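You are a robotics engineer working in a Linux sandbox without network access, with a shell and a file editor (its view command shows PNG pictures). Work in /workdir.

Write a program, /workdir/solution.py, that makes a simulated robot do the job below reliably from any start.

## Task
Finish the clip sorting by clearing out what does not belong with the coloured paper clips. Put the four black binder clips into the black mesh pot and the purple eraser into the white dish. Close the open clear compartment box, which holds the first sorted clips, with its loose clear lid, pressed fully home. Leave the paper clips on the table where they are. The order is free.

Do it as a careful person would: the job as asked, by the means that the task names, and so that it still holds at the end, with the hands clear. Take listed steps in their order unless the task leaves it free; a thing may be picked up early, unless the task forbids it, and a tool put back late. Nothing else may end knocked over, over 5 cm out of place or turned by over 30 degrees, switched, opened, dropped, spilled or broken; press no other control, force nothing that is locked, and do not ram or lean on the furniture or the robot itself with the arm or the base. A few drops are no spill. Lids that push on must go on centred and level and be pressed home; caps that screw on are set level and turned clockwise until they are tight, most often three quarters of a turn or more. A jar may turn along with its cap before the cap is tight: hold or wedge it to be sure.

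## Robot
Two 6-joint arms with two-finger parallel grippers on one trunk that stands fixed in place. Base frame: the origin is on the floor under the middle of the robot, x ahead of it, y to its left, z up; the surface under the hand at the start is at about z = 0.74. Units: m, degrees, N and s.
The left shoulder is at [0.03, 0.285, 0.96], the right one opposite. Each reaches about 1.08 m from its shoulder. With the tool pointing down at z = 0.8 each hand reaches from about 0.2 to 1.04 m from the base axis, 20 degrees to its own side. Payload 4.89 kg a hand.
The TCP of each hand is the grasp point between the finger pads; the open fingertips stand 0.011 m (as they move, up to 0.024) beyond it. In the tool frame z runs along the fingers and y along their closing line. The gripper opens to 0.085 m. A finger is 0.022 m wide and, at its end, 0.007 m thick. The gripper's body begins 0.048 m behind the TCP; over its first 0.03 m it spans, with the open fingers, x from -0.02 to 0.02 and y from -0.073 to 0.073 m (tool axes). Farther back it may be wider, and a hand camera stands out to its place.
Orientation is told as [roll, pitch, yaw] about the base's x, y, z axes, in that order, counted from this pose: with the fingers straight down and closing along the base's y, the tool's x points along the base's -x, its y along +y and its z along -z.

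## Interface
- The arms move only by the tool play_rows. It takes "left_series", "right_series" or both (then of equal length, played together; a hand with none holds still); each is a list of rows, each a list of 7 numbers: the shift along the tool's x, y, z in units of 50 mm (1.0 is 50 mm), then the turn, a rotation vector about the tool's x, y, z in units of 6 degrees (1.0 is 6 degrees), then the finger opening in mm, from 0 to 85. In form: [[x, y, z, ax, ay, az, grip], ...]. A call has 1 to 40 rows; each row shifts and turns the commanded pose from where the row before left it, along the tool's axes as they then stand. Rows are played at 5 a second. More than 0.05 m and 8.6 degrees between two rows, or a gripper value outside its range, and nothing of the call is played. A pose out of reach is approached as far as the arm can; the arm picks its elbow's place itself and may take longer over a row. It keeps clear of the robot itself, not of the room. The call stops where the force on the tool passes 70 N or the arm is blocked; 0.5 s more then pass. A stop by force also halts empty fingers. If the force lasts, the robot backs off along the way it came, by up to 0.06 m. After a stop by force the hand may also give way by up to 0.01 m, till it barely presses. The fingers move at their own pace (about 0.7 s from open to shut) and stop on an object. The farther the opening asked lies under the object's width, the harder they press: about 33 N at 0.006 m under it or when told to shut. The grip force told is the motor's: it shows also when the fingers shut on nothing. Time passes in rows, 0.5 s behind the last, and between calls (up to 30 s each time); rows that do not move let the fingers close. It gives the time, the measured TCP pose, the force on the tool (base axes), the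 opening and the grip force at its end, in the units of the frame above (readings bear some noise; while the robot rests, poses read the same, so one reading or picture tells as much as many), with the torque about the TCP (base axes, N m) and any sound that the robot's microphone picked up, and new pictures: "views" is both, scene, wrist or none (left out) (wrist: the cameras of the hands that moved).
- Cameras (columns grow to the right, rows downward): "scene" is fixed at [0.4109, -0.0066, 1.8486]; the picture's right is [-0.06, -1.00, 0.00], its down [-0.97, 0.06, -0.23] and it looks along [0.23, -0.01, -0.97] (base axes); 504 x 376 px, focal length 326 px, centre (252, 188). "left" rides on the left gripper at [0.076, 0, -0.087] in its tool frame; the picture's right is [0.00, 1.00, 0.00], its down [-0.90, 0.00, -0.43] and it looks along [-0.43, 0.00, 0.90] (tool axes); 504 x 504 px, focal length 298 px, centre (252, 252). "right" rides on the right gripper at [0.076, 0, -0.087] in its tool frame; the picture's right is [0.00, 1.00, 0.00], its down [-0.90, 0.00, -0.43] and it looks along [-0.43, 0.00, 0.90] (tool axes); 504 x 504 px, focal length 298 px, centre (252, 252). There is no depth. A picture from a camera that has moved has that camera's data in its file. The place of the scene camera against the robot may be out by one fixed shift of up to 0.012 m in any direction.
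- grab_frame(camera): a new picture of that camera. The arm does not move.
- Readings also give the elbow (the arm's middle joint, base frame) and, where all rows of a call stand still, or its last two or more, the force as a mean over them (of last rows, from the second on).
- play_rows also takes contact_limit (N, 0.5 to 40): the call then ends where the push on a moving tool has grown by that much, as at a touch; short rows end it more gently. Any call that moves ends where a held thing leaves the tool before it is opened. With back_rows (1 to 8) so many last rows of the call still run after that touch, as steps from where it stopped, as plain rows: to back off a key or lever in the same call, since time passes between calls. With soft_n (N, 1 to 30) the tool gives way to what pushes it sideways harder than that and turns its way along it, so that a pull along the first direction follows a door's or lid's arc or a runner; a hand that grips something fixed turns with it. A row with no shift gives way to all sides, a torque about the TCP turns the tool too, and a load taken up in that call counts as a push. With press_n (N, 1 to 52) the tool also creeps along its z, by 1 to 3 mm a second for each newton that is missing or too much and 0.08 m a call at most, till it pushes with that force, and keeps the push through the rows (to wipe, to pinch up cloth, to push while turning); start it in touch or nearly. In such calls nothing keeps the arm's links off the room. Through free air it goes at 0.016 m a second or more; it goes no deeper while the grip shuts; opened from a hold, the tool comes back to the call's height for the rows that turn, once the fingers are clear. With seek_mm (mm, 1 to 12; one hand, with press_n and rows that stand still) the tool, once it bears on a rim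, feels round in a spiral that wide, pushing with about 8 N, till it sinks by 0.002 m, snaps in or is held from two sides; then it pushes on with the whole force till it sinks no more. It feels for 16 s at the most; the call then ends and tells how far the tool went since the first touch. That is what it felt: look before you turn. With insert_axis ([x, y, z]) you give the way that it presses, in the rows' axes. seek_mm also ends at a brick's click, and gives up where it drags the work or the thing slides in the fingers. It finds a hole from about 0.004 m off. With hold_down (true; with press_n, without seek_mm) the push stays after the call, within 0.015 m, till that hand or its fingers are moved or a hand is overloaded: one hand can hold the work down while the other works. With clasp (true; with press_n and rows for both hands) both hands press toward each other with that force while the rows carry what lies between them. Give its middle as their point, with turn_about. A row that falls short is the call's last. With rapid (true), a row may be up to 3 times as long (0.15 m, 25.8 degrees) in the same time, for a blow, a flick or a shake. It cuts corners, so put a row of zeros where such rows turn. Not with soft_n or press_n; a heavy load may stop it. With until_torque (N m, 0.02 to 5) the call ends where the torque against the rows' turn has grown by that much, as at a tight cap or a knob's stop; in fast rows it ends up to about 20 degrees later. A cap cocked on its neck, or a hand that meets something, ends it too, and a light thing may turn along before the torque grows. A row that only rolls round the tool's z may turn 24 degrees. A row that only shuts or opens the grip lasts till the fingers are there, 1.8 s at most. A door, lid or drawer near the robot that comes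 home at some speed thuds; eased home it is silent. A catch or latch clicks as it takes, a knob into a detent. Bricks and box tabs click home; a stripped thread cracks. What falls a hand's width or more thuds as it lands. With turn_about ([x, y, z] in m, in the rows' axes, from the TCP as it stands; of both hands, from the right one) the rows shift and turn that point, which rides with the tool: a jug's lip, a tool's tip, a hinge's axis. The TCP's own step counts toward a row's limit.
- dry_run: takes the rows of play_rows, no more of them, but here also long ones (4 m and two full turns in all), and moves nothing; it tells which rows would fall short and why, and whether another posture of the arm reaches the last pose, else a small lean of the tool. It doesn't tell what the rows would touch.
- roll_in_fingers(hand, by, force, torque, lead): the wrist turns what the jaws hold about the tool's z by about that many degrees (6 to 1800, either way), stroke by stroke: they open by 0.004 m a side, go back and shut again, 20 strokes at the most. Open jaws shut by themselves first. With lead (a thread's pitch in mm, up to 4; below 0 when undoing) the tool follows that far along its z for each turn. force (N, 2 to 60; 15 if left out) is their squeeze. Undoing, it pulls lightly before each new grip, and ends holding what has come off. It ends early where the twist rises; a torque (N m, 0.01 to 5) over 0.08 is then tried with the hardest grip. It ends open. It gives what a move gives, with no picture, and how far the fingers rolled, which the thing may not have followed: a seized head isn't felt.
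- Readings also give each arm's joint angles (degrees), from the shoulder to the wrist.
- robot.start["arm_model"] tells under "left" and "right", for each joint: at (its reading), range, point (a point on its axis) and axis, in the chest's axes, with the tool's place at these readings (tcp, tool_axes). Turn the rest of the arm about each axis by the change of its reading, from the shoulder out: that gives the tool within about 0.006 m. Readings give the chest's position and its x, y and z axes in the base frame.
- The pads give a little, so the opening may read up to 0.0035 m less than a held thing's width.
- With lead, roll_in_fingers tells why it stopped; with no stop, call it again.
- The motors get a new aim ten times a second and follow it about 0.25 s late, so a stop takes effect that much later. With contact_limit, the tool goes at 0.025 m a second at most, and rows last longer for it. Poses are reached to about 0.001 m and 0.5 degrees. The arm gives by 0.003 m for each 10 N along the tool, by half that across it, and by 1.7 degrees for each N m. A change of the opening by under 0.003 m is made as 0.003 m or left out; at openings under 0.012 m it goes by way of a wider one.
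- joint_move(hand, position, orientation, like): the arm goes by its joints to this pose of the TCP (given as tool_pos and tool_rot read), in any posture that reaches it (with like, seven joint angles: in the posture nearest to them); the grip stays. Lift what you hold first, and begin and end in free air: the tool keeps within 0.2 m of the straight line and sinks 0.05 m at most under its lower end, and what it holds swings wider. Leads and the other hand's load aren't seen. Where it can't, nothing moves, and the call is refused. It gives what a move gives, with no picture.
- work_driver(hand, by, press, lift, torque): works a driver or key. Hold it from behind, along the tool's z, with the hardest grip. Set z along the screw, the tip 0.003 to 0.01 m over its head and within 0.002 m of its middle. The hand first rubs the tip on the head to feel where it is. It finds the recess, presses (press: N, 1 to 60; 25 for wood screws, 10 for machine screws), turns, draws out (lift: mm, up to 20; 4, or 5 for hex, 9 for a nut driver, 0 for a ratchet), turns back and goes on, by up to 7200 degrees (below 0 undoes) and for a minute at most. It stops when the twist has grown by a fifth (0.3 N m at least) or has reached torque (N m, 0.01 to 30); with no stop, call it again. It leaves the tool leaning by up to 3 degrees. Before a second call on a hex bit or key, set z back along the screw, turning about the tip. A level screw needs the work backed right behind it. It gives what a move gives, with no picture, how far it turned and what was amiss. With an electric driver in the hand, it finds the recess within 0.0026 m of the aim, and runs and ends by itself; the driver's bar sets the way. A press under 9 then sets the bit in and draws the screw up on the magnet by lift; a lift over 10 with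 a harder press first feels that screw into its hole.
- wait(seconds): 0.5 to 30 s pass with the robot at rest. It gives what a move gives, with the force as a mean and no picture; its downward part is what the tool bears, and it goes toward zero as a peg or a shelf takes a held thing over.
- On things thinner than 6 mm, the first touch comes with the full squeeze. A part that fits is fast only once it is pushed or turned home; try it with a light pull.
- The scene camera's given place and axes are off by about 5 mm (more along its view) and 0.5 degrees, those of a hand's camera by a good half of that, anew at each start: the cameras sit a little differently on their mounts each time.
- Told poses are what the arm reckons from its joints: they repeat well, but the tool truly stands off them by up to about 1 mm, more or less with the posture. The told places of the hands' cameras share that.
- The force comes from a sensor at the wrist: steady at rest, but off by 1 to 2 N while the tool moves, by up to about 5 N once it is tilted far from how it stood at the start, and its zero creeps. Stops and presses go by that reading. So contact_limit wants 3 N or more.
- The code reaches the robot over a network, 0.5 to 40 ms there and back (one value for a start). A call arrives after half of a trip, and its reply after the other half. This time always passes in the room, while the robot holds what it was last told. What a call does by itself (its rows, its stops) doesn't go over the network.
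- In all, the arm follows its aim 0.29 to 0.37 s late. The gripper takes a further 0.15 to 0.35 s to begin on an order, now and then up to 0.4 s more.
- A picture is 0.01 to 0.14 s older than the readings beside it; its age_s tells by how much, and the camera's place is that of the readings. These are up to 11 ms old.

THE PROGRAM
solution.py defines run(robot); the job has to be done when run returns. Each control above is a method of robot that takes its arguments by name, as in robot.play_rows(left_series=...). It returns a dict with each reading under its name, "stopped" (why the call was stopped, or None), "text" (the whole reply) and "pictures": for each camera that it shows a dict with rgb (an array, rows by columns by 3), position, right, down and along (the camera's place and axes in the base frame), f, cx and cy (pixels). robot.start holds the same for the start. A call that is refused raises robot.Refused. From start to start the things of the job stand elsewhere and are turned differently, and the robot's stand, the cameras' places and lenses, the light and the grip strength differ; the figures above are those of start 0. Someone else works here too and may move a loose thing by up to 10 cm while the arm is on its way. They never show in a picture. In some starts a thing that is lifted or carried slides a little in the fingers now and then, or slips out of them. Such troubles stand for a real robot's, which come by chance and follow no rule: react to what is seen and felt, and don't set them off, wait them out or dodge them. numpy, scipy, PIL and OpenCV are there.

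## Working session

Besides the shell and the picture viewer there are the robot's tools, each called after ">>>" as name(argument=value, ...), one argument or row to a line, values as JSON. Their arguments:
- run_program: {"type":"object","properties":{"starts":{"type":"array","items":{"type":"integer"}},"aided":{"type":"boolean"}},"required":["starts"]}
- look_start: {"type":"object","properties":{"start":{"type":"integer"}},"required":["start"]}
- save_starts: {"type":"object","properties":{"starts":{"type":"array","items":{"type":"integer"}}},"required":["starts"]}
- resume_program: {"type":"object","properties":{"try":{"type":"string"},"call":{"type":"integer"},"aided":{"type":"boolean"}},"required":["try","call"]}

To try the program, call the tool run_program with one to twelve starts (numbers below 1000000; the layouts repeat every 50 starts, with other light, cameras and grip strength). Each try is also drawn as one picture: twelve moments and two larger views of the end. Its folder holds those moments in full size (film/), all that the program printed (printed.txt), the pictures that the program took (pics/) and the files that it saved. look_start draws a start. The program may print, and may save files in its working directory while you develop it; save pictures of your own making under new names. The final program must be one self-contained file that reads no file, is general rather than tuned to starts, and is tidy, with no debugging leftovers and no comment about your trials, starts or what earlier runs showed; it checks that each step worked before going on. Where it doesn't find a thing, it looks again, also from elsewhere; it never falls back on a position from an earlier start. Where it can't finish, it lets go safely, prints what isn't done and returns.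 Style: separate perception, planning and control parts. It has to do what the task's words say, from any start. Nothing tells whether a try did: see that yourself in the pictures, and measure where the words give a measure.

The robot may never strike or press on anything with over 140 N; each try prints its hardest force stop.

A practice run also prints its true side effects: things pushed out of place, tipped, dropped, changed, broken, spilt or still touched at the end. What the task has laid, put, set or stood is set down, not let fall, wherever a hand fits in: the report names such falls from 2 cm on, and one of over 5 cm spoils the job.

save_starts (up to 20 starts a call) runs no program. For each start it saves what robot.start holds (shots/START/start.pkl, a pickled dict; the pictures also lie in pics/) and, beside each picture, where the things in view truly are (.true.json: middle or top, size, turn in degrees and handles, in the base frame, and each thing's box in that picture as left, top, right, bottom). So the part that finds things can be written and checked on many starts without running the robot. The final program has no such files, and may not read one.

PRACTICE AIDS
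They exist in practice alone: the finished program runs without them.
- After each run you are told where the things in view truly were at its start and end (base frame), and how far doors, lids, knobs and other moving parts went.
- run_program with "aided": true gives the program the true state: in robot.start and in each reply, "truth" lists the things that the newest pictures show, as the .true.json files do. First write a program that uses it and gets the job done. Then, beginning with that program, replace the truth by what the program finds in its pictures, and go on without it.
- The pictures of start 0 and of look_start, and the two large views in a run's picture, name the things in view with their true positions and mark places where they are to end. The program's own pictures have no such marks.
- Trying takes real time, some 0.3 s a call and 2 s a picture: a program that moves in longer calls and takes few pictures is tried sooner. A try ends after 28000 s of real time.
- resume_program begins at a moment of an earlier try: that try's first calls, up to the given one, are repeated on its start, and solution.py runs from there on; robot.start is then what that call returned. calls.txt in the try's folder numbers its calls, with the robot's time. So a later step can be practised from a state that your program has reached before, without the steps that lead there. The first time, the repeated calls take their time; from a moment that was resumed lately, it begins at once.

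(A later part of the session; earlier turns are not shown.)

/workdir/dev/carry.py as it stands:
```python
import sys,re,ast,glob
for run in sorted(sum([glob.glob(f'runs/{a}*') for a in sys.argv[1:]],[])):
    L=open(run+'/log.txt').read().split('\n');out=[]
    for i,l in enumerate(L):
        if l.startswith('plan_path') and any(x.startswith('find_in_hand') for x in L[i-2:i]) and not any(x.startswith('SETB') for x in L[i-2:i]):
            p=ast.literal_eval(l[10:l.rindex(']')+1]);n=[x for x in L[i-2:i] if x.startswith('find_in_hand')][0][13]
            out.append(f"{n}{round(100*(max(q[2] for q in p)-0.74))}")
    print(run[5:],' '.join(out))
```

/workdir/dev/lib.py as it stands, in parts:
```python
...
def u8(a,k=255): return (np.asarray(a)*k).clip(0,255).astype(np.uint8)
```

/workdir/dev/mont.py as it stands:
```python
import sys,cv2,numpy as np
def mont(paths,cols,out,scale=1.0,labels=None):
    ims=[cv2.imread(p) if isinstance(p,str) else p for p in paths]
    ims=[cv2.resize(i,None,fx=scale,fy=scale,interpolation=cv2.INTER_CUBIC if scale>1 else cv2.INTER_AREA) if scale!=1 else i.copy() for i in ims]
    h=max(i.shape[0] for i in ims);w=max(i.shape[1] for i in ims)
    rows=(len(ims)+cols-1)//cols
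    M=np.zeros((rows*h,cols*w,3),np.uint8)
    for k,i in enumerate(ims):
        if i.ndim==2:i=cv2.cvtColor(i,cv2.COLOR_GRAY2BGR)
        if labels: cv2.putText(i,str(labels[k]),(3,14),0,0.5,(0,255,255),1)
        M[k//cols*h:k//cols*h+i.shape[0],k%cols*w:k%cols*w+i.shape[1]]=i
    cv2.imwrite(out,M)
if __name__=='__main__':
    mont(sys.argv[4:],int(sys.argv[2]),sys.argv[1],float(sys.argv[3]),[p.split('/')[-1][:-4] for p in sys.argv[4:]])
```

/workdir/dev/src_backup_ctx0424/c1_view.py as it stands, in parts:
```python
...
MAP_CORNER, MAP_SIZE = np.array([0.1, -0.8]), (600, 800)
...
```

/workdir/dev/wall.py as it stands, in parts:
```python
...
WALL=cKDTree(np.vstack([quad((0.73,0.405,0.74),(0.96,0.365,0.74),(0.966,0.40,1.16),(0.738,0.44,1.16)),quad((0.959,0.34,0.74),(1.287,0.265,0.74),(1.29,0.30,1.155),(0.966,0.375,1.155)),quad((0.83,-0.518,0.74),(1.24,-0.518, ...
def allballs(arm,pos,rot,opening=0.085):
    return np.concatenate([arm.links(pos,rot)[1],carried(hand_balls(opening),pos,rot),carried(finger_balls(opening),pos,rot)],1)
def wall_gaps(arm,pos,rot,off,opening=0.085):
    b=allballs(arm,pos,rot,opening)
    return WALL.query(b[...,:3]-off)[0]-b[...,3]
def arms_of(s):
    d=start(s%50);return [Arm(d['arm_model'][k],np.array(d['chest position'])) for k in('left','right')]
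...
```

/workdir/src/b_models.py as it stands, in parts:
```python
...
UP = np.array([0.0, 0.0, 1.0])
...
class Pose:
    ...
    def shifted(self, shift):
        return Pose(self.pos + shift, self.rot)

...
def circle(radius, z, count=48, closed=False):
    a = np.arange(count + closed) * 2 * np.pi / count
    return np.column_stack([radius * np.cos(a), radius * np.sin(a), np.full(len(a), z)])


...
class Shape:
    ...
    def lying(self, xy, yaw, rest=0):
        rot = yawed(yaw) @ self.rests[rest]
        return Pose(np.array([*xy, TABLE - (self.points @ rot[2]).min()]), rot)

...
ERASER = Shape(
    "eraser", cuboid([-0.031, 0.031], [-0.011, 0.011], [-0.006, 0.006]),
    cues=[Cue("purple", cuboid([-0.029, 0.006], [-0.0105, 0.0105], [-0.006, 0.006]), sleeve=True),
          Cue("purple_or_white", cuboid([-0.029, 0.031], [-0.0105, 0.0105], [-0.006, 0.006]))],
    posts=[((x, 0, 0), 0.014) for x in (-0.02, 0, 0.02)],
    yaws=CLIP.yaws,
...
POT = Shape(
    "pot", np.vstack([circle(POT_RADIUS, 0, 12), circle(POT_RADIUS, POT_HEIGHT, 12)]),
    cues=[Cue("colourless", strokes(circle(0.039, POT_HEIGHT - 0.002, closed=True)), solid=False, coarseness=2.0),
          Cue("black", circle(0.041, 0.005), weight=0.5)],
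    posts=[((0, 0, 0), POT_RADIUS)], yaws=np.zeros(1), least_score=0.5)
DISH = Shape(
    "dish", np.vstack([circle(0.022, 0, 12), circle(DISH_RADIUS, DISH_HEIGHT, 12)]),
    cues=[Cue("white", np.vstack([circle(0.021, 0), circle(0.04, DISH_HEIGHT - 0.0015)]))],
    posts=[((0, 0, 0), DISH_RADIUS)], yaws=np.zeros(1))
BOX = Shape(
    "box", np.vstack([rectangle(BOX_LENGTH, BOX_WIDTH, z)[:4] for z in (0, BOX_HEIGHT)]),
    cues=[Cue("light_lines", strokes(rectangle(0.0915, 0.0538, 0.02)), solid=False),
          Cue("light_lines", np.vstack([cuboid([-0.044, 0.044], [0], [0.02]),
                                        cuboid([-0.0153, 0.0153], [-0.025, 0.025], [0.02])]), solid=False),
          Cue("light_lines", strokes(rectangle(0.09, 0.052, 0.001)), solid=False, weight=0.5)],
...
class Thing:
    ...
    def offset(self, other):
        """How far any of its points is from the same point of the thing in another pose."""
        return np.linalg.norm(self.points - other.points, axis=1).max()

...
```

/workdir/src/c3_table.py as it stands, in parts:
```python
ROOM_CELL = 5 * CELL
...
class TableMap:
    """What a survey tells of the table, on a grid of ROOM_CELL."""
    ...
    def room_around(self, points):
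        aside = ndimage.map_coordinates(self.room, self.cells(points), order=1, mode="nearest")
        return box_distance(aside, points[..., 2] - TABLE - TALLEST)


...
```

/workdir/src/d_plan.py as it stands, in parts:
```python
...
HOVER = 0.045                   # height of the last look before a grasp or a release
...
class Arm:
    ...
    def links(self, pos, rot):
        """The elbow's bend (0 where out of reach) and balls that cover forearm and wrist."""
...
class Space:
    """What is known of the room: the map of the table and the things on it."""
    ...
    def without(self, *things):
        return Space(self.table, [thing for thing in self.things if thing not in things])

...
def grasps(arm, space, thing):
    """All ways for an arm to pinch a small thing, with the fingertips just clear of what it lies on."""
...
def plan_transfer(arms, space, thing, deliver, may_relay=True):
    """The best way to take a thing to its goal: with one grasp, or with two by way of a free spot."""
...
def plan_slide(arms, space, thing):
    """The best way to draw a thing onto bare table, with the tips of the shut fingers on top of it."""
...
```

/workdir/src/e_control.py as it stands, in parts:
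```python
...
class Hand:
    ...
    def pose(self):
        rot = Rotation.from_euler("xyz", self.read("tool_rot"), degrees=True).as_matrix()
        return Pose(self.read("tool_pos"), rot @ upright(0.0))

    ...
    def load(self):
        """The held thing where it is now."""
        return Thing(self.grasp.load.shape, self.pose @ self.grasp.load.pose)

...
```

View /workdir/runs/025_start120/film.png

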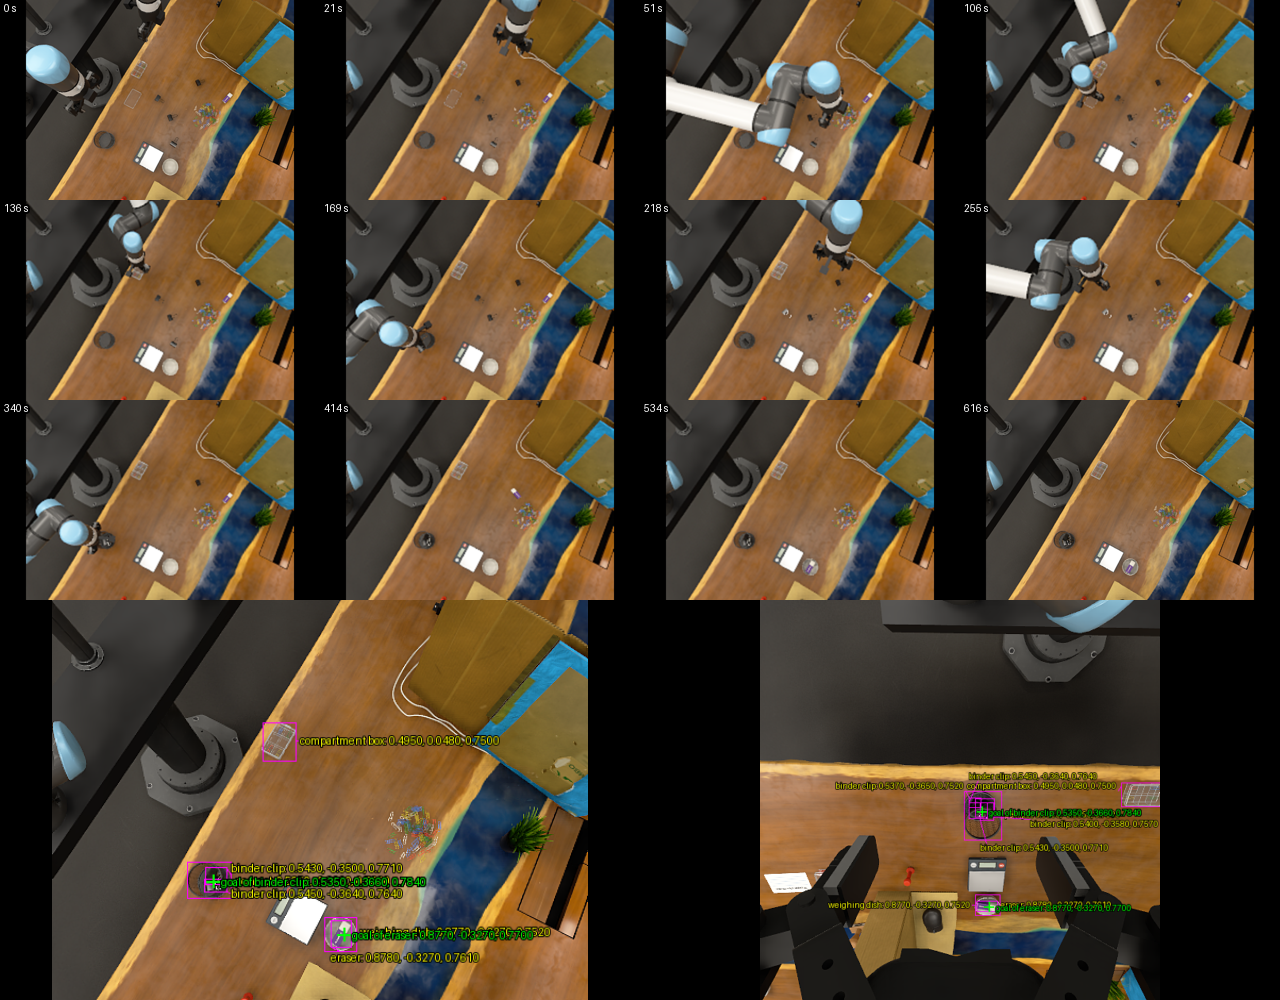

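```bash
cd /workdir && python3 dev/summ.py 025; python3 dev/carry.py 025; ls runs/025_start120; cat dev/wall.py; grep -h "blue-edged" -r runs/*/printed.txt | head -3; grep -n "blue-edged" -A12 shots/20/pics/000_scene.true.json | head -40
```

```text
113 p92 d98 b90 e98 l92 c96 c95 c95 c93 | lid  | lastclip [] | close l93 b94 c77 p67 e97 d100 none0 | hand 0.52 | tries 1 press 1 | slid 1.5 | wall 0.043
114 p92 d99 b82 e98 l91 c92 c91 c89 c89 | lid  | lastclip [(1.28, 0.05, 0.7)] | close l93 b91 c93 p68 e97 d99 none0 | hand 0.46 | tries 1 press 1 | slid 2.3 | wall 0.040
115 p89 d00 b93 e97 l93 c95 c93 c89 c87 | lid  | lastclip [] | close l93 b92 c95 p77 e98 d98 none0 | hand 0.49 | tries 1 press 1 | slid 1.7 | wall 0.045
116 p89 d99 b87 e97 l93 c95 c95 c94 c92 | lid  | lastclip [(1.28, -0.05, 0.71)] | close l93 b94 c79 p68 e98 d98 none0 | hand 0.39 | tries 1 press 1 | slid 1.7 | wall 0.073
117 p92 d99 b82 e98 l93 c95 c93 c92 c91 | lid  | lastclip [(1.23, -0.0, 0.73)] | close l93 b93 c87 p71 e93 d95 none0 | hand 0.49 | tries 1 press 1 | slid 3.6 | wall 0.057
118 p76 d95 b88 e98 l93 c93 c93 c92 c87 | lid  | lastclip [(1.28, -0.0, 0.72)] | close l93 b92 c83 p80 e95 d98 none0 | hand 0.49 | tries 1 press 1 | slid 2.9 | wall 0.089
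119 p71 d00 b83 e97 l89 c90 c89 c88 c87 | lid  | lastclip [(0.92, -0.09, 0.9)] | close l94 b90 c83 p70 e95 d99 none0 | hand 0.41 | tries 1 press 1 | slid 2.8 | wall 0.073
120 p90 d00 b92 e97 l90 c93 c93 c92 c91 | lid  | lastclip [(0.93, 0.0, 0.64)] | close l94 b95 c91 p73 e93 d99 none0 | hand 0.38 | tries 1 press 1 | slid 2.1 | wall -0.016
121 p92 d99 b88 e98 l89 c93 c92 c92 c86 | lid  | lastclip [] | close l93 b93 c88 p73 e98 d87 none0 | hand 0.45 | tries 2 press 1 | slid 2.7 | wall 0.065
122 p91 d00 b94 e97 l91 c93 c93 c92 c92 | lid  | lastclip [(0.91, 0.05, 0.62)] | close l91 b93 c75 p72 e97 d99 none0 | hand 0.49 | tries 1 press 1 | slid 2.3 | wall 0.107
025_start113 l7 b15 b15 b19 b15 b16 b15 e19
025_start114 l7 b19 b15 b15 b15 e8
025_start115 l7 b19 b15 b15 b15 e8
025_start116 l7 b15 b14 b14 b15 e8
025_start117 l7 b15 b15 b15 b14 e8
025_start118 l7 b15 b14 b14 b16 e8
025_start119 l6 b14 b14 b15 b16 e8
025_start120 l6 b14 b14 b15 b14 b15 e7 e8
025_start121 l6 b15 b15 b15 b15 e19
025_start122 l6 b15 b15 b19 b15 e24 e24 e8
calls.txt
film
film.png
log.txt
map.pkl
map1.pkl
map2.pkl
map3.pkl
map4.pkl
pics
printed.txt
solution.py
from lib import *
from scipy.spatial import cKDTree
def quad(a,b,c,d):
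    a,b,c,d=map(np.array,(a,b,c,d));u=np.linspace(0,1,60)[:,None,None];v=np.linspace(0,1,60)[None,:,None]
    return ((a*(1-u)+b*u)*(1-v)+(d*(1-u)+c*u)*v).reshape(-1,3)
WALL=cKDTree(np.vstack([quad((0.73,0.405,0.74),(0.96,0.365,0.74),(0.966,0.40,1.16),(0.738,0.44,1.16)),quad((0.959,0.34,0.74),(1.287,0.265,0.74),(1.29,0.30,1.155),(0.966,0.375,1.155)),quad((0.83,-0.518,0.74),(1.24,-0.518,0.74),(1.24,-0.515,1.13),(0.83,-0.515,1.13)),quad((0.83,-0.518,0.74),(0.83,-0.76,0.74),(0.83,-0.76,1.13),(0.83,-0.515,1.13))]))
def allballs(arm,pos,rot,opening=0.085):
    return np.concatenate([arm.links(pos,rot)[1],carried(hand_balls(opening),pos,rot),carried(finger_balls(opening),pos,rot)],1)
def wall_gaps(arm,pos,rot,off,opening=0.085):
    b=allballs(arm,pos,rot,opening)
    return WALL.query(b[...,:3]-off)[0]-b[...,3]
def arms_of(s):
    d=start(s%50);return [Arm(d['arm_model'][k],np.array(d['chest position'])) for k in('left','right')]
def pose_of(p,r): return Pose(np.array(p,float),Rotation.from_euler('xyz',r,degrees=True).as_matrix()@upright(0.0))
```

```bash
cd /workdir && cat dev/summ.py; grep -n "plan_pick eraser" -A22 runs/025_start120/log.txt | grep -v truth | cut -c1-220 | head -60
```

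```text
from wall import *
import re,ast
for run in sorted(glob.glob(f'runs/{sys.argv[1]}*')):
    s=int(run.split('start')[1]);txt=open(run+'/log.txt').read();out=[]
    stocks=re.findall(r"STOCK.*?\n((?:    .*\n)+)",txt)
    if not stocks: continue
    first=re.findall(r"    (\w+(?: clip)?) (\d\.\d+)",stocks[0]);out.append(' '.join(f"{n[0] if n!='binder clip' else 'c'}{v[2:]}" for n,v in first))
    out.append('lid '+','.join(v[2:] for st in stocks[1:] for v in re.findall(r"    lid (\d\.\d+)",st)))
    last=re.findall(r"search binder clip (\[.*\]) \d\d\.\ds",txt)[-1];out.append('lastclip '+str([(*a,b) for a,b in ast.literal_eval(last)][:1]))
    fa={}
    for n,v in re.findall(r"find_again (\D+?) (\d\.\d+)",txt): fa[n]=min(fa.get(n,1),float(v))
    out.append('close '+' '.join(f"{n[0] if n!='binder clip' else 'c'}{round(v*100)}" for n,v in fa.items())+' none%d'%txt.count('find_again None'))
    out.append('hand %.2f'%min(map(float,re.findall(r"find_in_hand \D+? (-?\d\.\d+)",txt))))
    out.append('tries %d press %d'%(len(re.findall('find_again box',txt)),txt.count('press_n')))
    sl=[np.abs(np.array(m.split(),float)).max() for m in re.findall(r"slid \[(.*?)\]",txt)];out.append('slid %.1f'%max(sl))
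    if s%50<30:
        arms=arms_of(s);off=offset(s%50);lastp={};gap=1
        for m in re.finditer(r"  #(\d+) t\S+ (\w) rows\d+ (?:\{.*?\})? (\[.*?\]) (\[.*?\])",txt):
            a=arms[m[2]=='r'];p=pose_of(ast.literal_eval(m[3]),ast.literal_eval(m[4]));gap=min(gap,wall_gaps(a,p.pos[None],p.rot[None],off).min())
        out.append('wall %.3f'%gap)
    print(s,' | '.join(out))
313:plan_pick eraser 0.97 [0.9901, 0.1323, 0.746] [73.2, 0.0, 0.0] -> side 1.0 w0.062 c17.6/21.0 axis[ 0.55 -0.17 -0.82] relay [0.78 0.06] slide None 1.2s
314-plan_path [[0.34, -0.42, 1.2]] 0.2s
315-  #161 t380.4 r rows35  [0.3407, -0.4194, 1.1992] [0.1, -0.2, 0.1] w0.0853 F[-0.5, 0.1, 0.3] M[0.0, -0.07, -0.01]  
316-plan_path [[0.47, 0.19, 0.81], [0.55, 0.16, 0.81], [0.99, 0.13, 0.81]] 0.2s
317-  #162 t389.4 l rows40  [0.982, 0.1341, 0.8079] [0.1, -35.2, -16.9] w0.0847 F[-1.0, 0.0, -0.1] M[-0.02, -0.16, 0.06]  
318-  #163 t390.3 l rows1  [0.987, 0.1333, 0.8076] [0.1, -35.1, -16.9] w0.0847 F[-1.8, 0.0, 0.4] M[0.0, -0.22, 0.1]  
319-  #164 pic left
321-find_again eraser 0.93 [0.9896, 0.1305, 0.746] [74.2, 0.0, 0.0] moved [-0.5 -1.8  0. ] 0.1s
322-  #165 t391.7 l rows3  [0.9867, 0.1316, 0.7882] [0.1, -35.1, -15.9] w0.0779 F[-1.5, 0.3, 0.5] M[0.0, -0.18, 0.07]  
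323-  #166 t395.0 l rows13 {'contact_limit': 4.0} [0.9866, 0.1315, 0.7627] [0.1, -35.1, -15.9] w0.0779 F[-1.5, 0.3, 1.0] M[0.01, -0.14, 0.07]  
324-  #167 t397.3 l rows2  [0.9865, 0.1315, 0.7628] [0.1, -35.1, -15.9] w0.0619 F[-1.4, -0.1, 0.6] M[0.02, -0.17, 0.09]  
325-  #168 t399.2 l rows6  [0.9871, 0.1318, 0.807] [0.1, -35.0, -15.9] w0.0619 F[-1.5, -0.1, -0.1] M[0.03, -0.21, 0.09]  
326-  #169 pic left
328-find_in_hand eraser 0.98 [0.9907, 0.1329, 0.7911] [73.6, -0.4, -1.2] slid [-0.5  2.1 -0.7] [ 0.  -1.3  0.7] 0.1s
329-plan_path [[0.78, 0.06, 0.81]] 0.2s
330-  #170 t404.2 l rows25  [0.806, 0.0654, 0.807] [1.2, -30.1, 78.4] w0.052 F[0.0, 0.0, 1.0] M[-0.02, 0.03, 0.03] stopped in row 20 (left hand): the held thing left the tool; the commanded pose is now the 
331-SETBACK the eraser slipped from the fingers
332-  #171 t405.7 l rows2  [0.806, 0.0655, 0.807] [1.1, -30.1, 78.5] w0.0568 F[0.1, -0.1, 0.8] M[0.02, 0.05, 0.04]  
333-  #172 t408.8 l rows12  [0.8058, 0.0654, 0.8984] [1.1, -30.1, 78.5] w0.0568 F[-0.6, 0.4, 0.3] M[-0.04, -0.04, -0.04]  
334-plan_path [[0.4, 0.36, 1.22]] 0.2s
335-  #173 t413.9 l rows21  [0.3993, 0.36, 1.219] [0.0, 0.0, 0.2] w0.0847 F[0.3, 0.3, 0.5] M[-0.03, 0.03, 0.0]  
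--
382:plan_pick eraser 0.99 [0.8292, 0.0756, 0.746] [155.1, 0.0, 0.0] -> side -1.0 w0.022 c0.1/0.2 axis[ 0.16 -0.07 -0.98] relay None slide None 0.1s
383-plan_path [[0.83, 0.08, 0.81]] 0.1s
384-  #206 t502.3 r rows32  [0.8265, 0.0759, 0.8132] [0.2, 10.1, 155.2] w0.0853 F[-1.3, -0.1, -0.3] M[0.0, -0.18, 0.02]  
385-  #207 pic right
387-find_again eraser 0.96 [0.8283, 0.0756, 0.746] [155.8, 0.0, 0.0] moved [-0.8 -0.   0. ] 0.1s
388-  #208 t504.4 r rows3  [0.8258, 0.0758, 0.7949] [0.2, 10.1, 155.7] w0.0381 F[0.1, 1.1, 0.8] M[-0.15, 0.05, -0.01]  
389-  #209 t507.9 r rows14 {'contact_limit': 4.0} [0.8251, 0.0758, 0.7683] [0.2, 10.1, 155.7] w0.0381 F[-1.2, 0.6, 0.2] M[-0.07, -0.15, 0.02]  
390-  #210 t509.6 r rows2  [0.8252, 0.0758, 0.7685] [0.2, 10.1, 155.7] w0.0221 F[-0.9, 0.2, 0.3] M[-0.01, -0.11, 0.02]  
391-  #211 t511.6 r rows6  [0.8251, 0.0749, 0.814] [0.2, 10.1, 155.7] w0.0221 F[-1.8, 0.0, -0.2] M[0.0, -0.24, 0.0]  
392-  #212 pic right
394-find_in_hand eraser 0.85 [0.8287, 0.0737, 0.7924] [155.6, 1.9, -0.0] slid [ 0.8  0.7 -0.6] [-0.   1.9  0.2] 0.1s
395-plan_path [[0.88, -0.32, 0.82]] 0.1s
396-  #213 t516.9 r rows22  [0.8757, -0.3224, 0.8223] [-0.1, 10.1, 90.1] w0.0221 F[-0.7, 1.1, 0.2] M[-0.13, -0.07, 0.0]  
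397-  #214 pic right
400-find_in_hand eraser 0.70 [0.8755, -0.3245, 0.8003] [89.8, 1.7, -0.4] slid [-1.7  0.7  0.2] [ 0.  -0.2  0.3] 0.1s
401-find_again dish 0.99 [0.8771, -0.3239, 0.74] [0.0, 0.0, 0.0] moved [0.8 1.5 0. ] 0.0s
402-  #215 t518.4 r rows3  [0.877, -0.3227, 0.8058] [-0.1, 10.1, 90.1] w0.0221 F[-1.0, 0.0, 0.3] M[0.03, -0.12, 0.03]  
403-  #216 t521.1 r rows10 {'contact_limit': 3} [0.8772, -0.3228, 0.788] [-0.1, 10.1, 90.1] w0.0221 F[-1.2, -0.2, 0.6] M[0.05, -0.14, 0.03]  
404-  #217 t522.6 r rows2  [0.8772, -0.3228, 0.788] [-0.1, 10.1, 90.1] w0.0279 F[-1.0, 0.0, 0.6] M[0.02, -0.12, 0.02]  
```

```bash
cd /workdir && cat dev/lib.py; ls dev; sed -n 1,12p runs/025_start120/log.txt | cut -c1-200; grep -n "STOCK" -A9 runs/025_start120/log.txt | cut -c1-200 | head -30
```

```text
import sys,glob,time; sys.path.insert(0,'/workdir/dev')
from common import *
from mont import mont
exec(''.join(open(f).read() for f in sorted(glob.glob('/workdir/src/*.py')) if f.split('/')[-1][0] in 'abcd'))
CAM_AXES=Rotation.from_matrix(np.column_stack([[0,1,0],[-0.902,0,-0.432],[-0.432,0,0.902]])).as_matrix()
def view_of(path,opening=0.085):
    p=loadpic(path)
    R=Rotation.from_matrix(np.column_stack([p['right'],p['down'],p['along']])).as_matrix()@CAM_AXES.T
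    v=View(p,Pose(p['position']-R@CAMERA_IN_TOOL,R),opening);v.path=path
    return v
def thing_of(t):
    c=np.array(t['centre']);y=np.radians(t.get('yaw',0));n=t['name']
    if n=='binder clip':
        y+=np.pi/2;return Thing(CLIP,CLIP.lying(c[:2]-0.016*np.array([np.cos(y),np.sin(y)]),y))
    sh={'eraser':ERASER,'pen pot':POT,'weighing dish':DISH,'compartment box':BOX,'box lid':LID}.get(n)
    if sh is BOX: c=c+0.003*np.array([np.cos(y),np.sin(y),0])
    return Thing(sh,sh.lying(c[:2],y)) if sh else None
def true_things(s):
    T=[x for x in map(thing_of,truth(s%50)) if x]
    if not any(t.shape is LID for t in T): T.append(Thing(LID,LID.lying(np.array([0.54,-0.06])+offset(s%50)[:2],np.pi/2)))
    return T
def draw(v,things,k=2):
    im=cv2.resize(v.rgb[...,::-1],None,fx=k,fy=k,interpolation=cv2.INTER_CUBIC)
    for t in things:
        for c in t.shape.cues:
            uv=((v.camera.project(t.pose.apply(c.points))+0.5)*k-0.5)*8
            if c.solid: cv2.polylines(im,[cv2.convexHull(np.int32(uv))],True,(0,255,0),1,cv2.LINE_AA,3)
            else: cv2.polylines(im,list(np.int32(uv).reshape(-1,2,2)),False,(255,0,0),1,cv2.LINE_AA,3)
    return im
def zoom(v,t,r=0.07,n=400,others=(),bare=False):
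    c=t.points.mean(0);uv=v.camera.project(c);h=v.camera.scale(c)*r;k=n/(2*h)
    im=cv2.warpAffine(v.rgb,np.array([[1/k,0,uv[0]-h],[0,1/k,uv[1]-h]]),(n,n),flags=cv2.INTER_CUBIC|cv2.WARP_INVERSE_MAP)[...,::-1].copy()
    for q in (() if bare else (t,*others)):
        for c in q.shape.cues:
            p=(v.camera.project(q.pose.apply(c.points))-uv+h)*k*8
            if c.solid: cv2.polylines(im,[cv2.convexHull(np.int32(p))],True,(0,255,0),1,cv2.LINE_AA,3)
            else: cv2.polylines(im,list(np.int32(p).reshape(-1,2,2)),False,(255,0,0),1,cv2.LINE_AA,3)
    return im
def u8(a,k=255): return (np.asarray(a)*k).clip(0,255).astype(np.uint8)
build.sh
carry.py
common.py
droplog.py
inhand.py
job_survey.py
lib.py
lib0.py
lidlog.sh
looks.py
med.py
mont.py
screens.py
simplan.py
slides.py
src_backup_ctx0424
summ.py
t1.py
t10.py
t11.py
t12.py
t13.py
t14.py
t15.py
t16.py
t17.py
t18.py
t19.py
t2.py
t20.py
t21.py
t22.py
t23.py
t24.py
t25.py
t26.py
t27.py
t28.py
t29.py
t3.py
t30.py
t31.py
t4.py
t5.py
t6.py
t7.py
t8.py
t9.py
tab.py
trace.py
wall.py
x_drop.py
x_drop2.py
x_lid.py
x_lidonly.py
x_resume.py
x_servo.py
  #1 t1.3 r rows3  [0.5027, -0.2469, 1.1996] [0.0, -0.1, 0.1] w0.0853 F[-0.6, 0.3, -1.6] M[-0.04, -0.09, -0.02]  
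  #2 t3.9 r rows9  [0.3399, -0.4193, 1.1999] [-0.1, -0.2, 0.1] w0.0853 F[0.1, 0.8, -0.6] M[-0.12, 0.01, -0.01]  
  #3 t5.4 l rows4  [0.5518, 0.0986, 1.22] [0.0, -0.1, 0.0] w0.0853 F[0.0, 0.5, -0.4] M[-0.07, 0.0, -0.01]  
  #4 t8.3 l rows11  [0.4002, 0.3601, 1.2202] [0.0, -0.1, 0.0] w0.0853 F[0.3, 0.4, -0.5] M[-0.06, 0.05, 0.0]  
  #5 pic left
  #6 t10.2 l rows6  [0.5599, 0.3202, 1.2197] [-0.1, 0.0, -0.3] w0.0853 F[-0.2, 0.3, -0.7] M[-0.06, -0.03, 0.01]  
  #7 pic left
  #8 t12.8 l rows9  [0.6205, 0.1298, 1.0803] [-0.2, 0.1, -0.2] w0.0853 F[0.3, 0.1, 0.0] M[-0.01, 0.06, 0.01]  
  #9 pic left
  #10 t14.7 l rows6  [0.7898, 0.1101, 1.0796] [-0.2, 0.1, -0.2] w0.0853 F[-0.3, 0.1, -0.1] M[-0.02, -0.04, 0.01]  
  #11 pic left
  #12 t16.0 l rows3  [0.8397, 0.11, 1.08] [-0.1, -14.7, -0.1] w0.0853 F[-0.8, -0.2, 0.5] M[0.0, -0.11, 0.03]  
48:STOCK 37s 
49-    pot 0.90 [0.5345, -0.3636, 0.74] [0.0, 0.0, 0.0] 
50-    dish 1.00 [0.8763, -0.3251, 0.74] [0.0, 0.0, 0.0] 
51-    box 0.92 [0.4901, 0.0503, 0.74] [90.0, 0.0, 0.0] 
52-    eraser 0.97 [0.9904, 0.1322, 0.746] [73.6, 0.0, 0.0] 
53-    lid 0.90 [0.5399, -0.1085, 0.74] [89.9, 0.0, 0.0] 
54-    binder clip 0.93 [0.6574, -0.046, 0.7469] [-4.9, 8.0, 0.0] 
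55-    binder clip 0.93 [0.8427, -0.2221, 0.7469] [83.7, 8.0, 0.0] 
56-    binder clip 0.92 [0.7654, -0.1087, 0.7469] [49.0, 8.0, 0.0] 
57-    binder clip 0.91 [0.814, 0.1364, 0.7469] [49.6, 8.0, 0.0] 
--
198:STOCK 23s 
199-    pot 0.88 [0.5352, -0.3639, 0.74] [0.0, 0.0, 0.0] 
200-    dish 1.00 [0.876, -0.3251, 0.74] [0.0, 0.0, 0.0] 
201-    box 0.89 [0.4945, 0.0475, 0.74] [90.0, 0.0, 0.0] 
202-    eraser 0.97 [0.9901, 0.1323, 0.746] [73.2, 0.0, 0.0] 
203-    binder clip 0.94 [0.7649, -0.1096, 0.7469] [48.1, 8.0, 0.0] 
204-    binder clip 0.91 [0.6339, -0.1408, 0.7469] [-18.1, 8.0, -0.0] 
205-    binder clip 0.84 [0.8138, 0.1364, 0.7469] [49.7, 8.0, -0.0] 
206-    alike [([0.93, 0.0], 0.62), ([0.91, 0.05], 0.61)] in dish False out 3
207-plan_pick binder clip 0.91 [0.6339, -0.1408, 0.7469] [-18.1, 8.0, -0.0] -> side -1.0 w0.032 c0.0/0.0 axis[ 0.  0. -1.] relay None slide None 0.0s
--
376:STOCK 26s 
377-    pot 0.92 [0.5347, -0.3638, 0.74] [0.0, 0.0, 0.0] 
378-    dish 1.00 [0.8764, -0.3254, 0.74] [0.0, 0.0, 0.0] 
379-    box 0.82 [0.4949, 0.0457, 0.74] [90.1, 0.0, 0.0] 
380-    eraser 0.99 [0.8292, 0.0756, 0.746] [155.1, 0.0, 0.0] 
381-    alike [([0.93, 0.0], 0.62), ([0.91, 0.05], 0.61)] in dish False out 0
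382-plan_pick eraser 0.99 [0.8292, 0.0756, 0.746] [155.1, 0.0, 0.0] -> side -1.0 w0.022 c0.1/0.2 axis[ 0.16 -0.07 -0.98] relay None slide None 0.1s
383-plan_path [[0.83, 0.08, 0.81]] 0.1s
```

```bash
cd /workdir && cat > dev/t32.py <<'E'
from wall import *
import pickle
s=120
room,bare=pickle.load(open('runs/025_start120/map2.pkl','rb'))
table=TableMap(np.float32(room),np.float32(bare))
arms=arms_of(s);off=offset(s%50);print(off)
er=Thing(ERASER,ERASER.lying([0.9901,0.1323],np.radians(73.2)))
things=[Thing(POT,POT.lying([0.535,-0.364],0)),Thing(DISH,DISH.lying([0.876,-0.325],0)),Thing(BOX,BOX.lying([0.4945,0.0475],np.pi/2)),er]
space=Space(table,things)
names=['f1','f2','f3','outer','inner','centre']
for arm in arms:
    G=sorted(grasps(arm,space.without(er),er),key=lambda g:g.cost)
    print('arm',arm.side,len(G))
    for g in G[:12]:
        pos=np.array([g.pose.pos,g.pose.pos+HOVER*UP]);rot=np.array([g.pose.rot]*2)
        w=wall_gaps(arm,pos,rot,off);b=allballs(arm,pos,rot)
        r=table.room_around(b[...,:3])-b[...,3]
        print(f'{g.cost:.1f} w{g.width} axis{g.pose.rot[:,2].round(2)} bend {np.degrees(arm.links(pos,rot)[0]).round()} wall {w.min():.3f} ball {w.min(0).argmin()} room {r.min():.3f} ball {r.min(0).argmin()}')
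sl=plan_slide(arms,space,er);g=sl.grasp
print('slide',sl.cost,sl.slide,g.arm.side,g.pose.rot[:,2],wall_gaps(g.arm,np.array([g.pose.pos,g.pose.pos+HOVER*UP]),np.array([g.pose.rot]*2),off).min())
drawn=Thing(ERASER,er.pose.shifted(sl.slide));p=plan_transfer(arms,space.without(er),drawn,into_dish);print(p.cost,p.grasp.cost,p.relay_spot)
p=plan_transfer(arms,space,er,into_dish);print(p.cost,p.grasp.cost,p.relay_spot)
img=cv2.applyColorMap(u8((table.room+0.1)/0.4),cv2.COLORMAP_JET);img[table.room<0]//=2
k=6;img=cv2.resize(img,None,fx=k,fy=k,interpolation=cv2.INTER_NEAREST)
for q in WALL.data[::7]+off:
    i,j=(q[:2]-MAP_CORNER)/ROOM_CELL*k+k/2;cv2.circle(img,(int(j),int(i)),1,(255,255,255),-1)
b=allballs(p.grasp.arm,p.grasp.pose.pos[None],p.grasp.pose.rot[None])[0]
for q in b:
    i,j=(q[:2]-MAP_CORNER)/ROOM_CELL*k+k/2;cv2.circle(img,(int(j),int(i)),int(q[3]/ROOM_CELL*k),(0,0,0),1)
print(b[:6].round(3))
cv2.imwrite('view/g.png',img[::-1,::-1])
E
python3 dev/t32.py
```

```text
[ 0.   -0.05  0.  ]
arm 1.0 23
17.7 w0.062 axis[ 0.55 -0.17 -0.82] bend [50. 51.] wall -0.020 ball 3 room -0.025 ball 3
18.3 w0.062 axis[ 0.48 -0.14 -0.87] bend [46. 46.] wall -0.016 ball 3 room -0.028 ball 3
20.1 w0.062 axis[ 0.3   0.09 -0.95] bend [18. 17.] wall 0.033 ball 3 room 0.005 ball 3
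20.3 w0.062 axis[ 0.37  0.06 -0.93] bend [31. 30.] wall 0.029 ball 3 room 0.001 ball 3
20.5 w0.062 axis[ 0.59 -0.03 -0.81] bend [49. 50.] wall 0.014 ball 3 room 0.004 ball 3
20.5 w0.062 axis[ 0.59 -0.03 -0.81] bend [49. 50.] wall 0.014 ball 3 room 0.004 ball 3
20.6 w0.062 axis[ 0.25 -0.07 -0.97] bend [22. 21.] wall -0.006 ball 3 room -0.033 ball 3
20.8 w0.062 axis[ 0.4  -0.12 -0.91] bend [41. 41.] wall -0.013 ball 3 room -0.034 ball 3
20.8 w0.062 axis[ 0.65 -0.06 -0.75] bend [53. 54.] wall 0.008 ball 3 room 0.005 ball 3
20.9 w0.062 axis[ 0.52 -0.   -0.85] bend [45. 45.] wall 0.019 ball 3 room 0.001 ball 3
20.9 w0.062 axis[ 0.52 -0.   -0.85] bend [45. 45.] wall 0.019 ball 3 room 0.001 ball 3
21.0 w0.062 axis[ 0.45  0.03 -0.89] bend [38. 38.] wall 0.024 ball 3 room -0.000 ball 3
arm -1.0 0
slide 1.6625217106442653 [0.00913683 0.06940114 0.        ] 1.0 [ 0.5         0.5        -0.70710678] 0.12018213174122053
16.608372417239504 13.307380959837324 [0.78 0.06]
21.00657688808768 17.653916944675117 [0.78 0.06]
[[0.54  0.353 1.054 0.05 ]
 [0.623 0.341 1.004 0.05 ]
 [0.707 0.329 0.954 0.05 ]
 [0.792 0.328 0.904 0.05 ]
 [0.772 0.185 0.904 0.05 ]
 [0.853 0.174 0.961 0.05 ]]
```

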